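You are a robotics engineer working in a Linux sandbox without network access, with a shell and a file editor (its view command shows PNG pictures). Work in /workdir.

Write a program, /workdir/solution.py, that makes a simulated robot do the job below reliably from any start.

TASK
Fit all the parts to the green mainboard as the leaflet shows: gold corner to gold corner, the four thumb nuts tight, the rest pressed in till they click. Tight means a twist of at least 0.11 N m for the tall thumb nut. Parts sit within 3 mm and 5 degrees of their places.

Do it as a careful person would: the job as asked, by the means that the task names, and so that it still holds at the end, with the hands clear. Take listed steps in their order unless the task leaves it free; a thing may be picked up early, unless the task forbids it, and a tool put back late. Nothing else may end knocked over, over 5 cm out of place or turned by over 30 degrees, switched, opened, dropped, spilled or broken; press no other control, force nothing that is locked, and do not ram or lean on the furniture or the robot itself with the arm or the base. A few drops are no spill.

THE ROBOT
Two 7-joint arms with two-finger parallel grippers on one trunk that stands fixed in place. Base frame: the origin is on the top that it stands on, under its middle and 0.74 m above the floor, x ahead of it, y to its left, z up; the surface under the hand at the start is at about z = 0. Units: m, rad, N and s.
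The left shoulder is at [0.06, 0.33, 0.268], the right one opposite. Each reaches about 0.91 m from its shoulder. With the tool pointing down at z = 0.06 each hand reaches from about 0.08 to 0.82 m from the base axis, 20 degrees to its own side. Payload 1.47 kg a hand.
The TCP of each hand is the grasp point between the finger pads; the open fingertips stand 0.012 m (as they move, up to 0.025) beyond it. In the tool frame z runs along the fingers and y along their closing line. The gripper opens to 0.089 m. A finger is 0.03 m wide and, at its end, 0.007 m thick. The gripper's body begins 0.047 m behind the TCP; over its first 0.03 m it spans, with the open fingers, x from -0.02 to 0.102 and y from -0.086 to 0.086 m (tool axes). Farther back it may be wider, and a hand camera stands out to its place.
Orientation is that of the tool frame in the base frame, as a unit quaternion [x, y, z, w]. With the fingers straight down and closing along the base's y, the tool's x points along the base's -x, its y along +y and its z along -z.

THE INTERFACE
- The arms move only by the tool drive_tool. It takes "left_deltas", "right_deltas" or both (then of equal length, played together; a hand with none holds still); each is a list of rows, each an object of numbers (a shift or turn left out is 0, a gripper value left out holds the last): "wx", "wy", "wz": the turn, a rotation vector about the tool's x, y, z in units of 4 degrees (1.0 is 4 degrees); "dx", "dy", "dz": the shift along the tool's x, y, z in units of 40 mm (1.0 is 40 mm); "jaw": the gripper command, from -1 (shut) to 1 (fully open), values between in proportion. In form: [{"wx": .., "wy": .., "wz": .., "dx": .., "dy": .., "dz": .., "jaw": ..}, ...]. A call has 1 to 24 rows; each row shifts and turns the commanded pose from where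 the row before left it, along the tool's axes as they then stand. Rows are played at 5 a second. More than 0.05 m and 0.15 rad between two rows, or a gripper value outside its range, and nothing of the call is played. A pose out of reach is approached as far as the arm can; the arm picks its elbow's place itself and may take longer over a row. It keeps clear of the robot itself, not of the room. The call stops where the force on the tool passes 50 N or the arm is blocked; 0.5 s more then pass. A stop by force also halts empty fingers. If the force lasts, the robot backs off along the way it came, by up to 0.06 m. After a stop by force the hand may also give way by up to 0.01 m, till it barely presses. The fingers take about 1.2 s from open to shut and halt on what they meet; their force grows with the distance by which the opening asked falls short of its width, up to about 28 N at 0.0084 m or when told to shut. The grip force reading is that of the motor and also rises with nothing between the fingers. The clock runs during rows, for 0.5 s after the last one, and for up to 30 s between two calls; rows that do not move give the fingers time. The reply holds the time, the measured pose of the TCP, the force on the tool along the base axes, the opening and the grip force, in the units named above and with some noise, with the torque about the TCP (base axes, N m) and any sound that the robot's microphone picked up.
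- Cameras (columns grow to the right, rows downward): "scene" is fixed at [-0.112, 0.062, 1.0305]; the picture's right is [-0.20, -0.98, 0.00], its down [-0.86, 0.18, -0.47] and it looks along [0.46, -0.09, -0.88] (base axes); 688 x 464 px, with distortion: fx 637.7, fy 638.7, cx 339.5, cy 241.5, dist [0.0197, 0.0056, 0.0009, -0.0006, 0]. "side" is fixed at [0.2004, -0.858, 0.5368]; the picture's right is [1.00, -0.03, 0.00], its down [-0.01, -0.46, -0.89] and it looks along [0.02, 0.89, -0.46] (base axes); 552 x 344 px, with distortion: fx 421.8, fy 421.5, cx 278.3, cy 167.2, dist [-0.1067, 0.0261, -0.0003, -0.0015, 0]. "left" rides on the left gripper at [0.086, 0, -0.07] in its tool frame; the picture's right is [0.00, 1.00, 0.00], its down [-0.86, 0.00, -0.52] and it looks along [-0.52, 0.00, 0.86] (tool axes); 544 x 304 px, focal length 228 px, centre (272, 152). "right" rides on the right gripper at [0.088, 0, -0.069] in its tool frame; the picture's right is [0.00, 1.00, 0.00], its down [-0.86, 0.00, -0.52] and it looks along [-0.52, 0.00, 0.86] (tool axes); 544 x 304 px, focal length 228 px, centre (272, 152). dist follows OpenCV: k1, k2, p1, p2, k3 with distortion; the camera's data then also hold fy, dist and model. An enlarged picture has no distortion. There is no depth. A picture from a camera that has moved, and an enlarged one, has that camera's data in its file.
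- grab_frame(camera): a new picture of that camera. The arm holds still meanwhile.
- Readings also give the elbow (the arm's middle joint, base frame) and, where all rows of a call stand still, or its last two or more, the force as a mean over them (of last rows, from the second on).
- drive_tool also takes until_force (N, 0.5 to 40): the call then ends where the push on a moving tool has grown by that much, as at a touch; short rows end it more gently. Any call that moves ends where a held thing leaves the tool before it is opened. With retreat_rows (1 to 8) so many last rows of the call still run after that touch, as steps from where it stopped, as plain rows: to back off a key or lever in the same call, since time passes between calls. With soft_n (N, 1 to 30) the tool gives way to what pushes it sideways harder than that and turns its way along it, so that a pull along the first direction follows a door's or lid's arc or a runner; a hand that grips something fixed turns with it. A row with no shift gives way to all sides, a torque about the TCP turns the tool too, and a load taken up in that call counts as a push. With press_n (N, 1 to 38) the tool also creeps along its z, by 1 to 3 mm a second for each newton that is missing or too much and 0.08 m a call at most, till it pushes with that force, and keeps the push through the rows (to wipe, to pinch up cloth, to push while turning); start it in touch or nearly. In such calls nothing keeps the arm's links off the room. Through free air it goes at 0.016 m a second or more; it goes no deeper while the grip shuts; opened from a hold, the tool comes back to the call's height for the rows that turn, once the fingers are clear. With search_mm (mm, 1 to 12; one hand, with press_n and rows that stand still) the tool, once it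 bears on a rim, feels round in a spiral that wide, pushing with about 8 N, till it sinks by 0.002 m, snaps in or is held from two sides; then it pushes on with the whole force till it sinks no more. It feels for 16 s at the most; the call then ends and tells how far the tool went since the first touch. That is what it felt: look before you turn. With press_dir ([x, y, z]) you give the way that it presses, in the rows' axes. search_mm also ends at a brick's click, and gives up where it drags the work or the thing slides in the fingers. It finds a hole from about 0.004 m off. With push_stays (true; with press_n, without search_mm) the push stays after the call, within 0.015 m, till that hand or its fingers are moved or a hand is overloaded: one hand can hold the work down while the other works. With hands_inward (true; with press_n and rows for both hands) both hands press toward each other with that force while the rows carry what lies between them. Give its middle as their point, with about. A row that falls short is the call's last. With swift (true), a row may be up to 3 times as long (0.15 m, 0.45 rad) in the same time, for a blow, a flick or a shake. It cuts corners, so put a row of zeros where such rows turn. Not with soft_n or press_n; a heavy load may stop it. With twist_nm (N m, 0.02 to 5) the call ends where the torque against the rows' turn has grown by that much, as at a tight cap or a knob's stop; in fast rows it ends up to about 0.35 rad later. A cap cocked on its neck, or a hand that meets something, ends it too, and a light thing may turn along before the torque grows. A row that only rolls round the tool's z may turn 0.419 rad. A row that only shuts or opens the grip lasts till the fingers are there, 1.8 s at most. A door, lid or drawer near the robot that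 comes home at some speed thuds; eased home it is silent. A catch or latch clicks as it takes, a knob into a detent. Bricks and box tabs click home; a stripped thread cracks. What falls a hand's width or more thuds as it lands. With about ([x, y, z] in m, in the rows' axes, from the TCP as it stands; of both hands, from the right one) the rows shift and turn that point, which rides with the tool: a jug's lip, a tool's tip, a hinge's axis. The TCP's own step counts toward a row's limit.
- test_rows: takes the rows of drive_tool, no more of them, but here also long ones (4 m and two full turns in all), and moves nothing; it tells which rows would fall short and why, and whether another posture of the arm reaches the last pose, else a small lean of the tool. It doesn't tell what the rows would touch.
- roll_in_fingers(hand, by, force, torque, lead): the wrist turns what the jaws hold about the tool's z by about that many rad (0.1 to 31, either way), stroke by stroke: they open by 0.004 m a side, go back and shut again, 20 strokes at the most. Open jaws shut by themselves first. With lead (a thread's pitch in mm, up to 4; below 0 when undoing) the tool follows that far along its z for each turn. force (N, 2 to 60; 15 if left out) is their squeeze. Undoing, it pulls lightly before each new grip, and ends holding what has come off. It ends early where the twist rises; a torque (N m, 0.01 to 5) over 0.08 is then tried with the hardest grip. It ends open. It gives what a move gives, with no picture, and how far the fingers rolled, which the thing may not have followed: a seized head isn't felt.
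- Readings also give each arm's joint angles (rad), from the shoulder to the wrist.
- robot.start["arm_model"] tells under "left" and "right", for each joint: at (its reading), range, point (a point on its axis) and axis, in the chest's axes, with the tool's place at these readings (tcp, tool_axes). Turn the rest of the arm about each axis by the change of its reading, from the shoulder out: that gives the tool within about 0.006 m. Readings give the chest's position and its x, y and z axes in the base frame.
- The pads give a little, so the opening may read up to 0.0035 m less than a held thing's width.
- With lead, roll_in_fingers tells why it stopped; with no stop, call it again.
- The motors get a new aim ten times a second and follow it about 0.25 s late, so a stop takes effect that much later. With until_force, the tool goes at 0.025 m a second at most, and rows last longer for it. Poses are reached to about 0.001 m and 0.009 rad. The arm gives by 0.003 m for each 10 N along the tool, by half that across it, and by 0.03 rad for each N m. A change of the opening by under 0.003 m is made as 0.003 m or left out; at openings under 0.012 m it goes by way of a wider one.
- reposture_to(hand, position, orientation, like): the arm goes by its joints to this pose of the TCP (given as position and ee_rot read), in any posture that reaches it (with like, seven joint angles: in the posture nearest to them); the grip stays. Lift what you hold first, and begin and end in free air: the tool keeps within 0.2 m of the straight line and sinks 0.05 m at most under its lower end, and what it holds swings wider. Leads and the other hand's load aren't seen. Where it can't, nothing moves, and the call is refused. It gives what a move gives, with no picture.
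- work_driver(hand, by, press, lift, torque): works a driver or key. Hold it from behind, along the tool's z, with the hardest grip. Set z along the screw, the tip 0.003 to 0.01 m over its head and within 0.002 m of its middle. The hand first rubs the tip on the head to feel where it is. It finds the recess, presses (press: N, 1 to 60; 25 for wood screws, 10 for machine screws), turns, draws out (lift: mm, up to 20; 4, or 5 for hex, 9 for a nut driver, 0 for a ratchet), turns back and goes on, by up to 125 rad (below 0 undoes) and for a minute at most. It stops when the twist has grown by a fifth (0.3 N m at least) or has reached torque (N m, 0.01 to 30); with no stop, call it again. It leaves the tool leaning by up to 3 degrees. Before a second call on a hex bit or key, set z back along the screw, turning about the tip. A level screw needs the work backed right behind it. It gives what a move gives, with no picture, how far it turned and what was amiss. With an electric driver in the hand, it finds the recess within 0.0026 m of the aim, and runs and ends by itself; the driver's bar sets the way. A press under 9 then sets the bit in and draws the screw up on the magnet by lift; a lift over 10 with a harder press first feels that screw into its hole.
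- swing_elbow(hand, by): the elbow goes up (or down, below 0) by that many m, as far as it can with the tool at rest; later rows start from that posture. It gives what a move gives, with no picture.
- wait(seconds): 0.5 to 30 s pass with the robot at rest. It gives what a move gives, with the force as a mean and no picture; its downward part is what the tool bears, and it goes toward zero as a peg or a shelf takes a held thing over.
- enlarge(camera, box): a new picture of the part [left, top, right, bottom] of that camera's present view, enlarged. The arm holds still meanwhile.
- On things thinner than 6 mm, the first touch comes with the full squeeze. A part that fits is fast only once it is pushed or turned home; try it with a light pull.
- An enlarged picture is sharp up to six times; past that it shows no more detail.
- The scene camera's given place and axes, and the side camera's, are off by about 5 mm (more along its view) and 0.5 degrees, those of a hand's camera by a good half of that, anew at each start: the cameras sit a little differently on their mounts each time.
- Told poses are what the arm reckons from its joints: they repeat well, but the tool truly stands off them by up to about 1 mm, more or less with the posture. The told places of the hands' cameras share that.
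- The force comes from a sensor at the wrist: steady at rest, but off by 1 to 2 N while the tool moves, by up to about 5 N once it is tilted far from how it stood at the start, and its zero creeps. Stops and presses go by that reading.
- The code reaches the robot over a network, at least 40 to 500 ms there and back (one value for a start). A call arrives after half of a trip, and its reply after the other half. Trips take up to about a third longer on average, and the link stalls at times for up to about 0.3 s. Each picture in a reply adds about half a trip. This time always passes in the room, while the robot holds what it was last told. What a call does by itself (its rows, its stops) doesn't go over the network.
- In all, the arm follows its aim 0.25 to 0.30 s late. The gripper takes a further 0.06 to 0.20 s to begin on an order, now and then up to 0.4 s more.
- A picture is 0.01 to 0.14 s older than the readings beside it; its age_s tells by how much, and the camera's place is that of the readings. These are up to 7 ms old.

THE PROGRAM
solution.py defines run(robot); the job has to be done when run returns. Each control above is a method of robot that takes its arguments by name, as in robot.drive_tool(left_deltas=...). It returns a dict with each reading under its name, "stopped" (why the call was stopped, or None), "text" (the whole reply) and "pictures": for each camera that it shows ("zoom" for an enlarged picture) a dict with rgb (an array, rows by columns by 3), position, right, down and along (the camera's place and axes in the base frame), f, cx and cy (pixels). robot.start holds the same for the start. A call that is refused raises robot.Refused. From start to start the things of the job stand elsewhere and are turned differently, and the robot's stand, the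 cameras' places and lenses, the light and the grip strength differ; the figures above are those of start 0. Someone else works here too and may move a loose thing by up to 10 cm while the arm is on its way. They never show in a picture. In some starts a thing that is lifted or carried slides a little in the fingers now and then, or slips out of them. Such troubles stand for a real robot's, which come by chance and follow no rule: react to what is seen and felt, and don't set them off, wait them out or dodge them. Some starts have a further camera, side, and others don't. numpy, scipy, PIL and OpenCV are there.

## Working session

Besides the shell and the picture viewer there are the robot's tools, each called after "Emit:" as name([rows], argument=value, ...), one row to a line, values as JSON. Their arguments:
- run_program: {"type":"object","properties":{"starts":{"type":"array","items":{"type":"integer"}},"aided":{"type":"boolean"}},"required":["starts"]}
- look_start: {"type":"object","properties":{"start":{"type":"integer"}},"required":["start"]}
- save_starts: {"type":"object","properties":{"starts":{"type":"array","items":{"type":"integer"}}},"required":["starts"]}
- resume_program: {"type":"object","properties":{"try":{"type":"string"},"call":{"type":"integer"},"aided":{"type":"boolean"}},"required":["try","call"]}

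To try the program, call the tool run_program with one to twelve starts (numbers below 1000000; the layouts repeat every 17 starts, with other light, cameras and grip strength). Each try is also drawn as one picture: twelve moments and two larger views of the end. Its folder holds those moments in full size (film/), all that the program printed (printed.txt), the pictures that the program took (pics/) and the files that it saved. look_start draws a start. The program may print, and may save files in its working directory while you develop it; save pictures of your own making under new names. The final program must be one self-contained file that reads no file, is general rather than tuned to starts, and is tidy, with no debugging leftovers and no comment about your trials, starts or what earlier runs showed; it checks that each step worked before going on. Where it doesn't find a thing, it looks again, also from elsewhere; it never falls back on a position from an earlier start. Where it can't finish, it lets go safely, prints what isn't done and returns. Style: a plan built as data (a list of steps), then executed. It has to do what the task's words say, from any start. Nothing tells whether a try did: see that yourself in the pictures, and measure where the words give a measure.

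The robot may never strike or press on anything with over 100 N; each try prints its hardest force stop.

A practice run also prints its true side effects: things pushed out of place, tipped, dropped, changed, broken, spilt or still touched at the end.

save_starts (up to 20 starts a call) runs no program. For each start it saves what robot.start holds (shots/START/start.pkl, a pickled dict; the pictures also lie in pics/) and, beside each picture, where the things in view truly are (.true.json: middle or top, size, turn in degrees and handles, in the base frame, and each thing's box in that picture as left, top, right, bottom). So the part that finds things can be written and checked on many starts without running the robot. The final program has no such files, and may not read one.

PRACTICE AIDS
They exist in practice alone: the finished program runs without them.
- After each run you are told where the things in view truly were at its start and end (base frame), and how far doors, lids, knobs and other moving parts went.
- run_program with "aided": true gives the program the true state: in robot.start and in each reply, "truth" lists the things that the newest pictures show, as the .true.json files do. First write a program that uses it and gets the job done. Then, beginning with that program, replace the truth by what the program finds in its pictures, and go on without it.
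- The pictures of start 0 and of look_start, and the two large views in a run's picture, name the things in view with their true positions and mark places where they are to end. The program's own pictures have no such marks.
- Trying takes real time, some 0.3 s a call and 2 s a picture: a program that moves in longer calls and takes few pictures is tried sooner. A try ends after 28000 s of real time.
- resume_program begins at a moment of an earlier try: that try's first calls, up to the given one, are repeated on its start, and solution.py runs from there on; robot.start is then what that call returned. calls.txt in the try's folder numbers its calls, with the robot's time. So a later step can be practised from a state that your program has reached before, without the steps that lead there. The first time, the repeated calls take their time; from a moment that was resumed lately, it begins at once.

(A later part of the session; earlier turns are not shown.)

View /workdir/v/a.png

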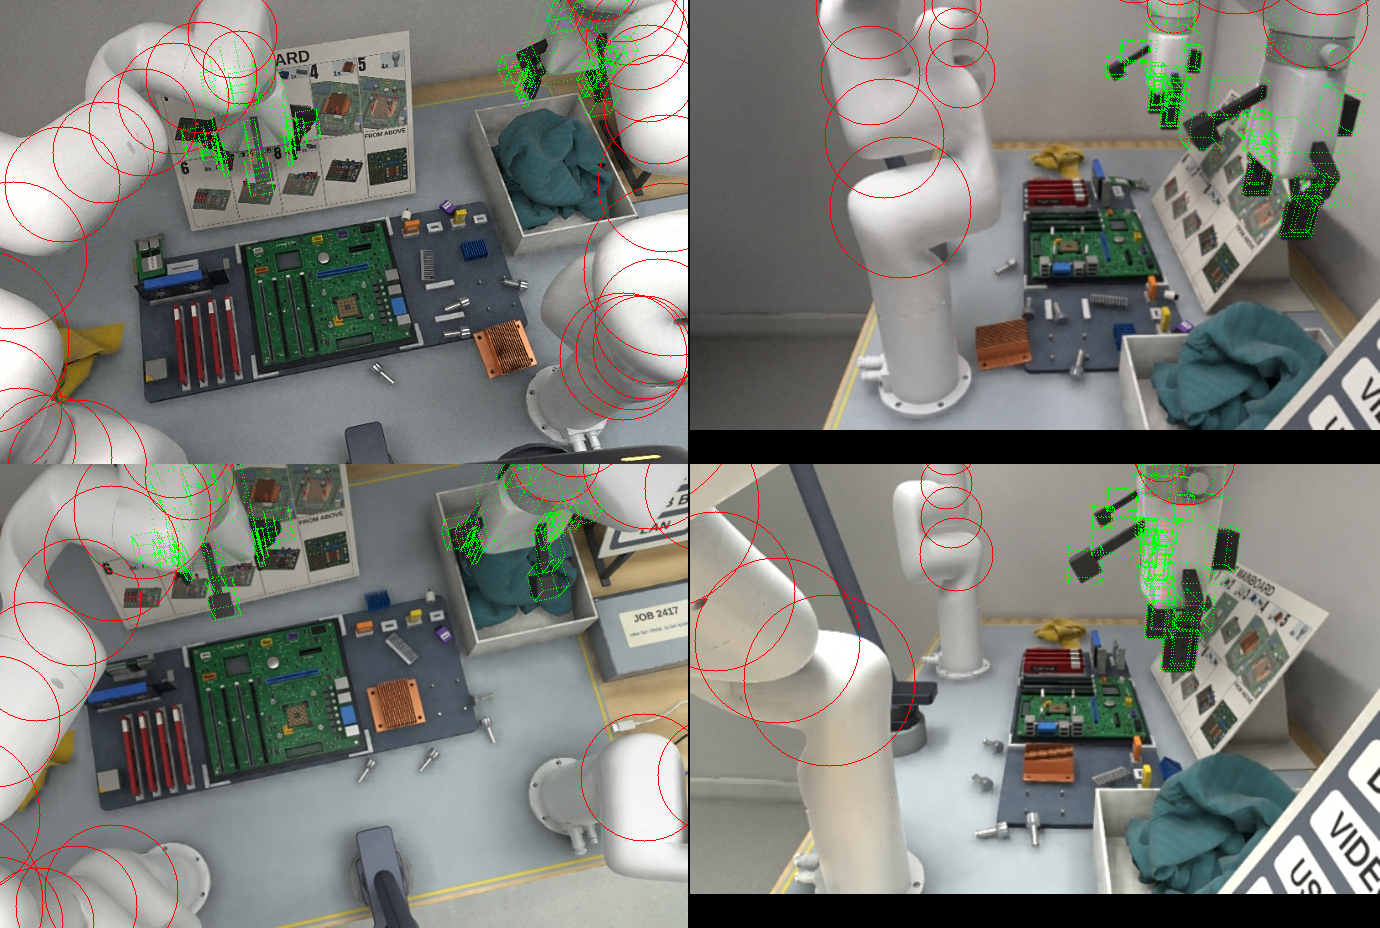

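```bash
cd /workdir; ls -la . src dev; wc -l src/*.py
```

```text
.:
total 156
drwxr-xr-x  9 agent agent  4096 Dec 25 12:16 .
drwxr-xr-x 22 root  root   4096 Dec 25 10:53 ..
-rw-r--r--  1 agent agent  3376 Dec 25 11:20 ba.py
-rw-r--r--  1 agent agent  2613 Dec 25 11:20 cal14.pkl
-rw-r--r--  1 agent agent   484 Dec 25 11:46 d_beep.py
-rw-r--r--  1 agent agent  1581 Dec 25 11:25 d_board.py
-rw-r--r--  1 agent agent   687 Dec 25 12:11 d_cu.py
-rw-r--r--  1 agent agent  2758 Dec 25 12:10 d_fix.py
-rw-r--r--  1 agent agent   972 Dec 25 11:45 d_key.py
-rw-r--r--  1 agent agent  5224 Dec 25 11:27 d_parts.py
drwxr-xr-x  2 agent agent  4096 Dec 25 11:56 dev
-rw-r--r--  1 agent agent  2276 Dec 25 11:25 dims.py
-rw-r--r--  1 agent agent   961 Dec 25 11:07 geo.py
-rwxr-xr-x  1 agent agent   382 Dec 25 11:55 lg.sh
-rw-r--r--  1 agent agent   756 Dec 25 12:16 lib.py
-rw-r--r--  1 agent agent     0 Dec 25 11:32 log.txt
-rw-r--r--  1 agent agent   951 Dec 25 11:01 mont.py
-rw-r--r--  1 agent agent  6482 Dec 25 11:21 mounts.pkl
drwxr-xr-x  2 agent agent  4096 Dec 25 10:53 pics
drwxr-xr-x 23 agent agent  4096 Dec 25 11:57 runs
drwxr-xr-x 19 agent agent  4096 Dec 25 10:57 shots
-rw-r--r--  1 agent agent 18918 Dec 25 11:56 solution.py
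drwxr-xr-x  2 agent agent  4096 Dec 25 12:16 src
drwxr-xr-x  3 agent agent  4096 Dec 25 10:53 start0
-rw-r--r--  1 agent agent   856 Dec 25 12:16 t_balls.py
-rw-r--r--  1 agent agent  1083 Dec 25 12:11 t_env.py
-rw-r--r--  1 agent agent  1001 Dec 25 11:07 t_fk.py
-rw-r--r--  1 agent agent  1077 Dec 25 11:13 t_grip.py
-rw-r--r--  1 agent agent   493 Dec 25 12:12 t_leaf.py
-rw-r--r--  1 agent agent   172 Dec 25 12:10 t_m.py
-rw-r--r--  1 agent agent   630 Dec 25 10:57 truth.py
drwxr-xr-x  2 agent agent  4096 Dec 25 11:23 v
-rw-r--r--  1 agent agent  2389 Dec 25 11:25 views.py

dev:
total 36
drwxr-xr-x 2 agent agent 4096 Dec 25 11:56 .
drwxr-xr-x 9 agent agent 4096 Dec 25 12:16 ..
-rw-r--r-- 1 agent agent 2516 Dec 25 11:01 base0.py
-rw-r--r-- 1 agent agent 1679 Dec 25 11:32 e1.py
-rw-r--r-- 1 agent agent 2251 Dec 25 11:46 e2.py
-rw-r--r-- 1 agent agent 2725 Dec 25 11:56 e3.py
-rw-r--r-- 1 agent agent 3807 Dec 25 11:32 exp.py
-rw-r--r-- 1 agent agent 1311 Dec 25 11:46 exp2.py
-rw-r--r-- 1 agent agent 3776 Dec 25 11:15 kin0.py

src:
total 52
drwxr-xr-x 2 agent agent  4096 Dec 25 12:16 .
drwxr-xr-x 9 agent agent  4096 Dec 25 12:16 ..
-rw-r--r-- 1 agent agent   224 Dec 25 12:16 00_head.py
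-rw-r--r-- 1 agent agent 10505 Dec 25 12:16 10_geometry.py
-rw-r--r-- 1 agent agent  4653 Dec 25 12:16 20_arm.py
-rw-r--r-- 1 agent agent  4812 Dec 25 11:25 30_vision.py
-rw-r--r-- 1 agent agent  8299 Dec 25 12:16 40_models.py
    8 src/00_head.py
  243 src/10_geometry.py
   97 src/20_arm.py
  102 src/30_vision.py
  175 src/40_models.py
  625 total
```

```bash
cd /workdir; cat src/00_head.py src/10_geometry.py src/20_arm.py
```

```text
import itertools
from dataclasses import dataclass, field
from functools import cached_property, lru_cache

import cv2
import numpy as np
from scipy.optimize import least_squares
from scipy.spatial.transform import Rotation
# ---------------------------------------------------------------------------
# Geometry. Lengths are in mm throughout; poses are 4 x 4 matrices.
# ---------------------------------------------------------------------------

X, Y, Z = np.eye(3)


def pose(R=None, p=(0, 0, 0)):
    T = np.eye(4)
    if R is not None:
        T[:3, :3] = R
    T[:3, 3] = p
    return T


def shift(x=0.0, y=0.0, z=0.0):
    return pose(None, (x, y, z))


def rotation(axis, degrees):
    return Rotation.from_rotvec(np.radians(degrees) * np.asarray(axis, float)).as_matrix()


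def turn(axis, degrees):
    return pose(rotation(axis, degrees))


def inverse(T):
    return pose(T[:3, :3].T, -T[:3, :3].T @ T[:3, 3])


def apply(T, points):
    return np.asarray(points, float) @ T[:3, :3].T + T[:3, 3]


def apply_each(poses, points):
    """The points under each of many poses."""
    return points @ poses[:, :3, :3].swapaxes(1, 2) + poses[:, None, :3, 3]


def step_pose(v):
    """The pose of a shift v[:3] and a rotation vector v[3:]."""
    return pose(Rotation.from_rotvec(v[3:6]).as_matrix(), v[:3])


def rotvec(R):
    return Rotation.from_matrix(R).as_rotvec()


def angle_between(A, B):
    return np.degrees(np.linalg.norm(rotvec(A[:3, :3].T @ B[:3, :3])))


def distance(A, B):
    return np.linalg.norm(A[:3, 3] - B[:3, 3])


def dot(a, b):
    return (a * b).sum(-1)


def unit(v):
    v = np.asarray(v, float)
    return v / (np.linalg.norm(v, axis=-1, keepdims=True) + 1e-12)


def box(x0, x1, y0, y1, z0, z1, colour="grey"):
    return (x0, x1, y0, y1, z0, z1, colour, False)


def block(x, y, length, width, z0, z1, colour="grey"):
    return box(x - length / 2, x + length / 2, y - width / 2, y + width / 2, z0, z1, colour)


def rod(x, y, diameter, z0, z1, colour="grey"):
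    return block(x, y, diameter, diameter, z0, z1, colour)[:-1] + (True,)


def frame(x, y, length, width, wall, z0, z1, colour):
    """Four walls round an opening."""
    a, b = (length - wall) / 2, (width - wall) / 2
    return ([block(x + s * a, y, wall, width, z0, z1, colour) for s in (-1, 1)]
            + [block(x, y + s * b, length, wall, z0, z1, colour) for s in (-1, 1)])


class Shape:
    """A union of boxes and upright rods, with sample points along its edges."""

    def __init__(self, solids, step=2.0):
        self.solids = list(solids)
        bounds = np.array([s[:6] for s in solids], float).reshape(-1, 3, 2)
        self.mid = bounds.mean(2)
        self.half = (bounds[:, :, 1] - bounds[:, :, 0]) / 2
        self.colour = np.array([s[6] for s in solids])
        self.round = np.array([s[7] for s in solids])
        self.low, self.high = bounds[:, :, 0].min(0), bounds[:, :, 1].max(0)
        self.centre = (self.low + self.high) / 2
        self.radius = np.linalg.norm(self.high - self.low) / 2
        self.step = step

    def distances(self, points, which=slice(None)):
        """Signed distance of each point from each solid."""
        x, y, z = (np.abs(points[..., i, None] - self.mid[which, i]) for i in range(3))
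        is_round = self.round[which]
        if is_round.any():
            x, y = np.where(is_round, np.sqrt(x * x + y * y), x), np.where(is_round, -1e3, y)
        x, y, z = (d - half for d, half in zip((x, y, z), self.half[which].T))
        outside = np.sqrt(sum(np.maximum(d, 0) ** 2 for d in (x, y, z)))
        return outside + np.minimum(np.maximum(np.maximum(x, y), z), 0)

    def distance(self, points):
        return self.distances(points).min(-1)

    def hides(self, points, eye):
        """Whether the shape stands between each point and the eye."""
        o = points[:, None] - self.mid
        d = (eye - points + 1e-9)[:, None]
        a, b = (-self.half - o) / d, (self.half - o) / d
        enter, leave = np.minimum(a, b).max(-1), np.maximum(a, b).min(-1)
        if self.round.any():
            dd, od = dot(d[..., :2], d[..., :2]), dot(o[..., :2], d[..., :2])
            disc = od ** 2 - dd * (dot(o[..., :2], o[..., :2]) - self.half[:, 0] ** 2)
            root = np.sqrt(np.maximum(disc, 0))
            enter = np.where(self.round, np.maximum(enter, (-od - root) / dd), enter)
            leave = np.where(self.round, np.minimum(leave, (-od + root) / dd), leave)
        return ((leave > np.maximum(enter, 0)) & (enter < 1)).any(1)

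    def _along(self, length):
        n = max(1, int(round(length / self.step)))
        return (np.arange(n) + 0.5) / n * 2 - 1

    @cached_property
    def edges(self):
        """Solid, place in the solid (-1 to 1) and the two face normals of each edge point."""
        rows = []
        for k, half in enumerate(self.half):
            if self.round[k]:
                a = np.pi * self._along(max(2 * np.pi * half[0], 10 * self.step))
                rows += [(k, r + s * Z, r, s * Z) for s in (-1, 1)
                         for r in np.outer(np.cos(a), X) + np.outer(np.sin(a), Y)]
                continue
            for i, (t, m, n) in enumerate(((X, Y, Z), (Y, Z, X), (Z, X, Y))):
                if 2 * half[i] > 0.45 * self.step:
                    rows += [(k, u * t + a * m + b * n, a * m, b * n) for a in (-1, 1)
                             for b in (-1, 1) for u in self._along(2 * half[i])]
        k, u, m, n = (np.array(column) for column in zip(*rows))
        points = self.mid[k] + self.half[k] * u
        alike = self.colour[k][:, None] == self.colour
        beside = [self.distances(points + 0.12 * s * (m - n)) < 0 for s in (1, -1)]
        buried = self.distance(points + 0.12 * (m + n)) < 0
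        filled = [b.any(1) for b in beside]
        seam = ((beside[0] | beside[1]) & alike).any(1) & (filled[0] ^ filled[1]) & ~buried
        keep = ~seam & ~(buried & filled[0] & filled[1])
        lift = np.where(buried[:, None], np.where(filled[0][:, None], n - m, m - n), m + n)
        return k[keep], u[keep], m[keep], n[keep], lift[keep]

    def outline(self, eye):
        """The edge points seen from eye: solid, place in it, direction and weight."""
        k, u, m, n, lift = self.edges
        sight = eye - self.mid[k] - self.half[k] * u
        weight = np.where(dot(m, sight) * dot(n, sight) < 0, 1.0, 0.6)
        parts = [(k, u, np.cross(m, n), lift, weight)]
        for j in np.flatnonzero(self.round):
            v = (eye - self.mid[j])[:2]
            spread = np.arccos(min(1.0, self.half[j, 0] / (np.hypot(*v) + 1e-9)))
            heights = self._along(2 * self.half[j, 2])
            for a in np.arctan2(v[1], v[0]) + np.array([-spread, spread]):
                r = np.tile([np.cos(a), np.sin(a), 0], (len(heights), 1))
                parts.append((np.full(len(r), j), r + np.outer(heights, Z),
                              np.tile(Z, (len(r), 1)), r, np.ones(len(r))))
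        k, u, tangent, lift, weight = (np.concatenate(column) for column in zip(*parts))
        seen = ~self.hides(self.mid[k] + self.half[k] * u + 0.06 * lift, eye)
        return k[seen], u[seen], tangent[seen], weight[seen]

    @cached_property
    def skin(self):
        """Points spread over the outer surface, with their solids and normals."""
        rows = []
        for k, (mid, half) in enumerate(zip(self.mid, self.half)):
            ticks = [h * self._along(2 * h) for h in half]
            for i, axis in enumerate((X, Y, Z)):
                for s in (-1, 1):
                    face = ticks[:i] + [[s * half[i]]] + ticks[i + 1:]
                    p = np.stack(np.meshgrid(*face), -1).reshape(-1, 3)
                    normal = np.tile(s * axis, (len(p), 1))
                    if self.round[k]:
                        p[:, :2] = unit(p[:, :2]) * np.abs(p[:, :2]).max(1, keepdims=True)
                        normal = normal if i == 2 else unit(p * [1, 1, 0])
                    rows.append((mid + p, np.full(len(p), k), normal))
        points, k, normals = (np.concatenate(column) for column in zip(*rows))
        outer = self.distance(points + 0.03 * normals) > 0
        return points[outer], k[outer], normals[outer]

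    @cached_property
    def wire(self):
        """Points along the edges of all solids, corners included."""
        points = []
        for mid, half, is_round in zip(self.mid, self.half, self.round):
            step = max(3.0, min(half.min() / 2, half.max() / 8, 15))
            ticks = [np.linspace(-h, h, 1 + int(np.ceil(2 * h / step))) for h in half]
            if is_round:
                a = np.linspace(0, 2 * np.pi, 12, endpoint=False)
                points += [mid + np.stack([half[0] * np.cos(a), half[0] * np.sin(a), 0 * a + z], 1)
                           for z in ticks[2]]
                continue
            for i in range(3):
                lines = [t if j == i else t[[0, -1]] for j, t in enumerate(ticks)]
                points.append(mid + np.stack(np.meshgrid(*lines), -1).reshape(-1, 3))
        return np.unique(np.concatenate(points).round(2), axis=0)

    @cached_property
    def balls(self):
        """Rows of centre and radius: spheres that cover the shape."""
        rows = []
        for mid, half in zip(self.mid, self.half):
            n = np.ceil(half / max(17, half.min()) - 1e-6).astype(int)
            cells = np.meshgrid(*[((np.arange(k) + 0.5) / k * 2 - 1) * h for k, h in zip(n, half)])
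            rows += [(*(mid + c), 0.9 * np.linalg.norm(half / n))
                     for c in np.stack(cells, -1).reshape(-1, 3)]
        return np.array(rows)

    def nearness(self, points, enough):
        """Each point's distance from the shape, told only up to enough."""
        result = np.full(points.shape[:-1], float(enough))
        near = ((points > self.low - enough) & (points < self.high + enough)).all(-1)
        if near.any():
            p = points[near]
            low, high, best = p.min(0) - enough, p.max(0) + enough, result[near]
            which = np.flatnonzero(((self.mid + self.half > low) & (self.mid - self.half < high)).all(1))
            for chunk in np.array_split(which, 1 + len(which) * len(p) // 200000):
                if len(chunk):
                    best = np.minimum(best, self.distances(p, chunk).min(-1))
            result[near] = best
        return result


def gap(a, A, b, B, enough=6.0):
    """The distance between shape a at pose A and shape b at pose B, up to enough."""
    T = inverse(B) @ A
    if np.linalg.norm(apply(T, a.centre) - b.centre) > a.radius + b.radius + enough:
        return enough
    return min(b.nearness(apply(T, a.wire), enough).min(),
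               a.nearness(apply(inverse(T), b.wire), enough).min())
# ---------------------------------------------------------------------------
# The arms and grippers
# ---------------------------------------------------------------------------

SIDES = ("left", "right")
SHOULDER = {"left": np.array([60.0, 330, 268]), "right": np.array([60.0, -330, 268])}
JOINT_SIGN = {"left": np.array([-1.0, 1, -1, -1, -1, 1, -1]),
              "right": np.array([1.0, 1, 1, -1, 1, 1, 1])}
JOINT_ZERO = np.array([0, 0, 0, np.pi, 0, 0, 0])
JOINT_LOW = np.array([-3.054, -2.024, -3.054, -0.052, -3.054, -1.658, -3.054])
JOINT_HIGH = np.array([3.054, 2.059, 3.054, 3.159, 3.054, 3.106, 3.054])
LINKS = ((0, 0, 0), (0, -1, 0), (0, 1, 293), (52.5, 1, 0), (77.5, 1, 342.5), (0, 1, 0),
         (76, -1, 246.8))
TWISTS = {k: turn(X, 90 * k) for k in (-1, 0, 1)}

# Spheres round the arm: link, centre in that link's frame, radius.
ARM_BALLS = np.array([
    (0, 0, 0, 0, 80), (2, 0, 0, -215, 66), (2, 0, 0, -145, 54), (2, 18, 0, -72, 58),
    (3, 0, 0, 0, 72), (3, 48, -52, 0, 58), (3, 77, -115, 0, 48), (3, 77, -170, 0, 46),
    (4, 0, 0, -112, 52), (4, 0, 0, -56, 58), (4, 0, 0, 0, 62), (5, 76, 5, 0, 52),
    (5, 76, 60, 0, 46)], float)

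# The hand camera in the tool's frame, as its maker gives it.
LENS = pose(np.array([[0, 1, 0], [-0.8566, 0, -0.516], [-0.516, 0, 0.8566]]).T, (87, 0, -70))
FULL_OPENING = 89.0
PAD_HALF = 16.0


def tip(width):
    """How far the fingertips stand beyond the TCP at this opening."""
    return np.sqrt(55 ** 2 - (width / 2 - 9) ** 2) - 30


@lru_cache(None)
def _gripper(width):
    w, t = width / 2, tip(width)
    finger = [(PAD_HALF, w, w + 7, t - 41, t), (8, w + 7, w + 13.5, t - 56, t - 8),
              (14, w + 6, w + 30, t - 66, t - 43), (14, w + 20, w + 50, t - 82, t - 56)]
    return Shape(
        [box(-x, x, *sorted((s * y0, s * y1)), z0, z1)
         for x, y0, y1, z0, z1 in finger for s in (-1, 1)]
        + [box(-27, 27, -51, 51, -75, -46), box(-36, 36, -51, 51, -150, -75),
           box(-56, -33, -17, 17, -120, -80), box(75, 108, -15, 15, -98, -65),
           box(35, 85, -7, 7, -128, -92), rod(0, 0, 78, -190, -150)])


def gripper(width):
    """The gripper's shape in the tool's frame."""
    return _gripper(round(float(np.clip(width, 0, FULL_OPENING))))


def link_poses(side, joints):
    """The frames of the seven links; the last is the tool's."""
    angles = np.asarray(joints) * JOINT_SIGN[side] + JOINT_ZERO
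    T, frames = pose(None, SHOULDER[side]), []
    for i, (a, twist, d) in enumerate(LINKS):
        M = np.zeros(angles.shape[:-1] + (4, 4))
        M[..., 0, 0] = M[..., 1, 1] = np.cos(angles[..., i])
        M[..., 1, 0] = np.sin(angles[..., i])
        M[..., 0, 1] = -M[..., 1, 0]
        M[..., 2:, 2:] = [[1, d], [0, 1]]
        T = T @ TWISTS[twist] @ shift(a) @ M
        frames.append(T)
    return np.stack(frames, -3)


def postures(side, T, count=180, margin=0.1):
    """Sets of joint angles that bring the tool to T, sampled over the last joint."""
    R = T[:3, :3]
    (_, _, upper), (a3, _, _), (a4, _, fore), _, (a6, _, tool) = LINKS[2:]
    c7 = np.linspace(JOINT_LOW[6] + margin, JOINT_HIGH[6] - margin, count)
    s, c = np.sin(c7)[:, None], np.cos(c7)[:, None]
    x6, z6 = c * R[:, 0] - s * R[:, 1], -s * R[:, 0] - c * R[:, 1]
    v = T[:3, 3] - tool * R[:, 2] - a6 * x6 - SHOULDER[side]
    l1, l2 = np.hypot(upper, a3), np.hypot(a4, fore)
    found = []
    with np.errstate(invalid="ignore"):
        c4 = (np.arctan2(a3 * fore + upper * a4, a3 * a4 - upper * fore)
              - np.arccos((dot(v, v) - l1 ** 2 - l2 ** 2) / (2 * l1 * l2)))
        s4, k4 = np.sin(c4)[:, None], np.cos(c4)[:, None]
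        across, along = a4 + a3 * k4 + upper * s4, fore + a3 * s4 - upper * k4
        flat = v - dot(v, z6)[:, None] * z6
        share = along / np.linalg.norm(flat, axis=1, keepdims=True)
        for wrist in (1, -1):
            z5 = share * unit(flat) + wrist * np.sqrt(1 - share ** 2) * np.cross(z6, unit(flat))
            x4 = (v - along * z5) / across
            z4 = np.cross(z5, x4)
            x3, z3 = k4 * x4 + s4 * z5, s4 * x4 - k4 * z5
            c5 = np.arctan2(dot(z6, x4), -dot(z6, z4))
            x5 = np.cos(c5)[:, None] * x4 + np.sin(c5)[:, None] * z4
            c6 = np.arctan2(dot(x6, z5), dot(x6, x5))
            for g in (1, -1):
                found.append(np.stack([
                    np.arctan2(g * z3[:, 1], g * z3[:, 0]), g * np.arccos(z3[:, 2]),
                    np.arctan2(g * np.cross(z3, x3)[:, 2], -g * x3[:, 2]), c4, c5, c6, c7], 1))
        q = (np.vstack(found) - JOINT_ZERO) * JOINT_SIGN[side]
        return q[((q > JOINT_LOW + margin) & (q < JOINT_HIGH - margin)).all(1)]
```

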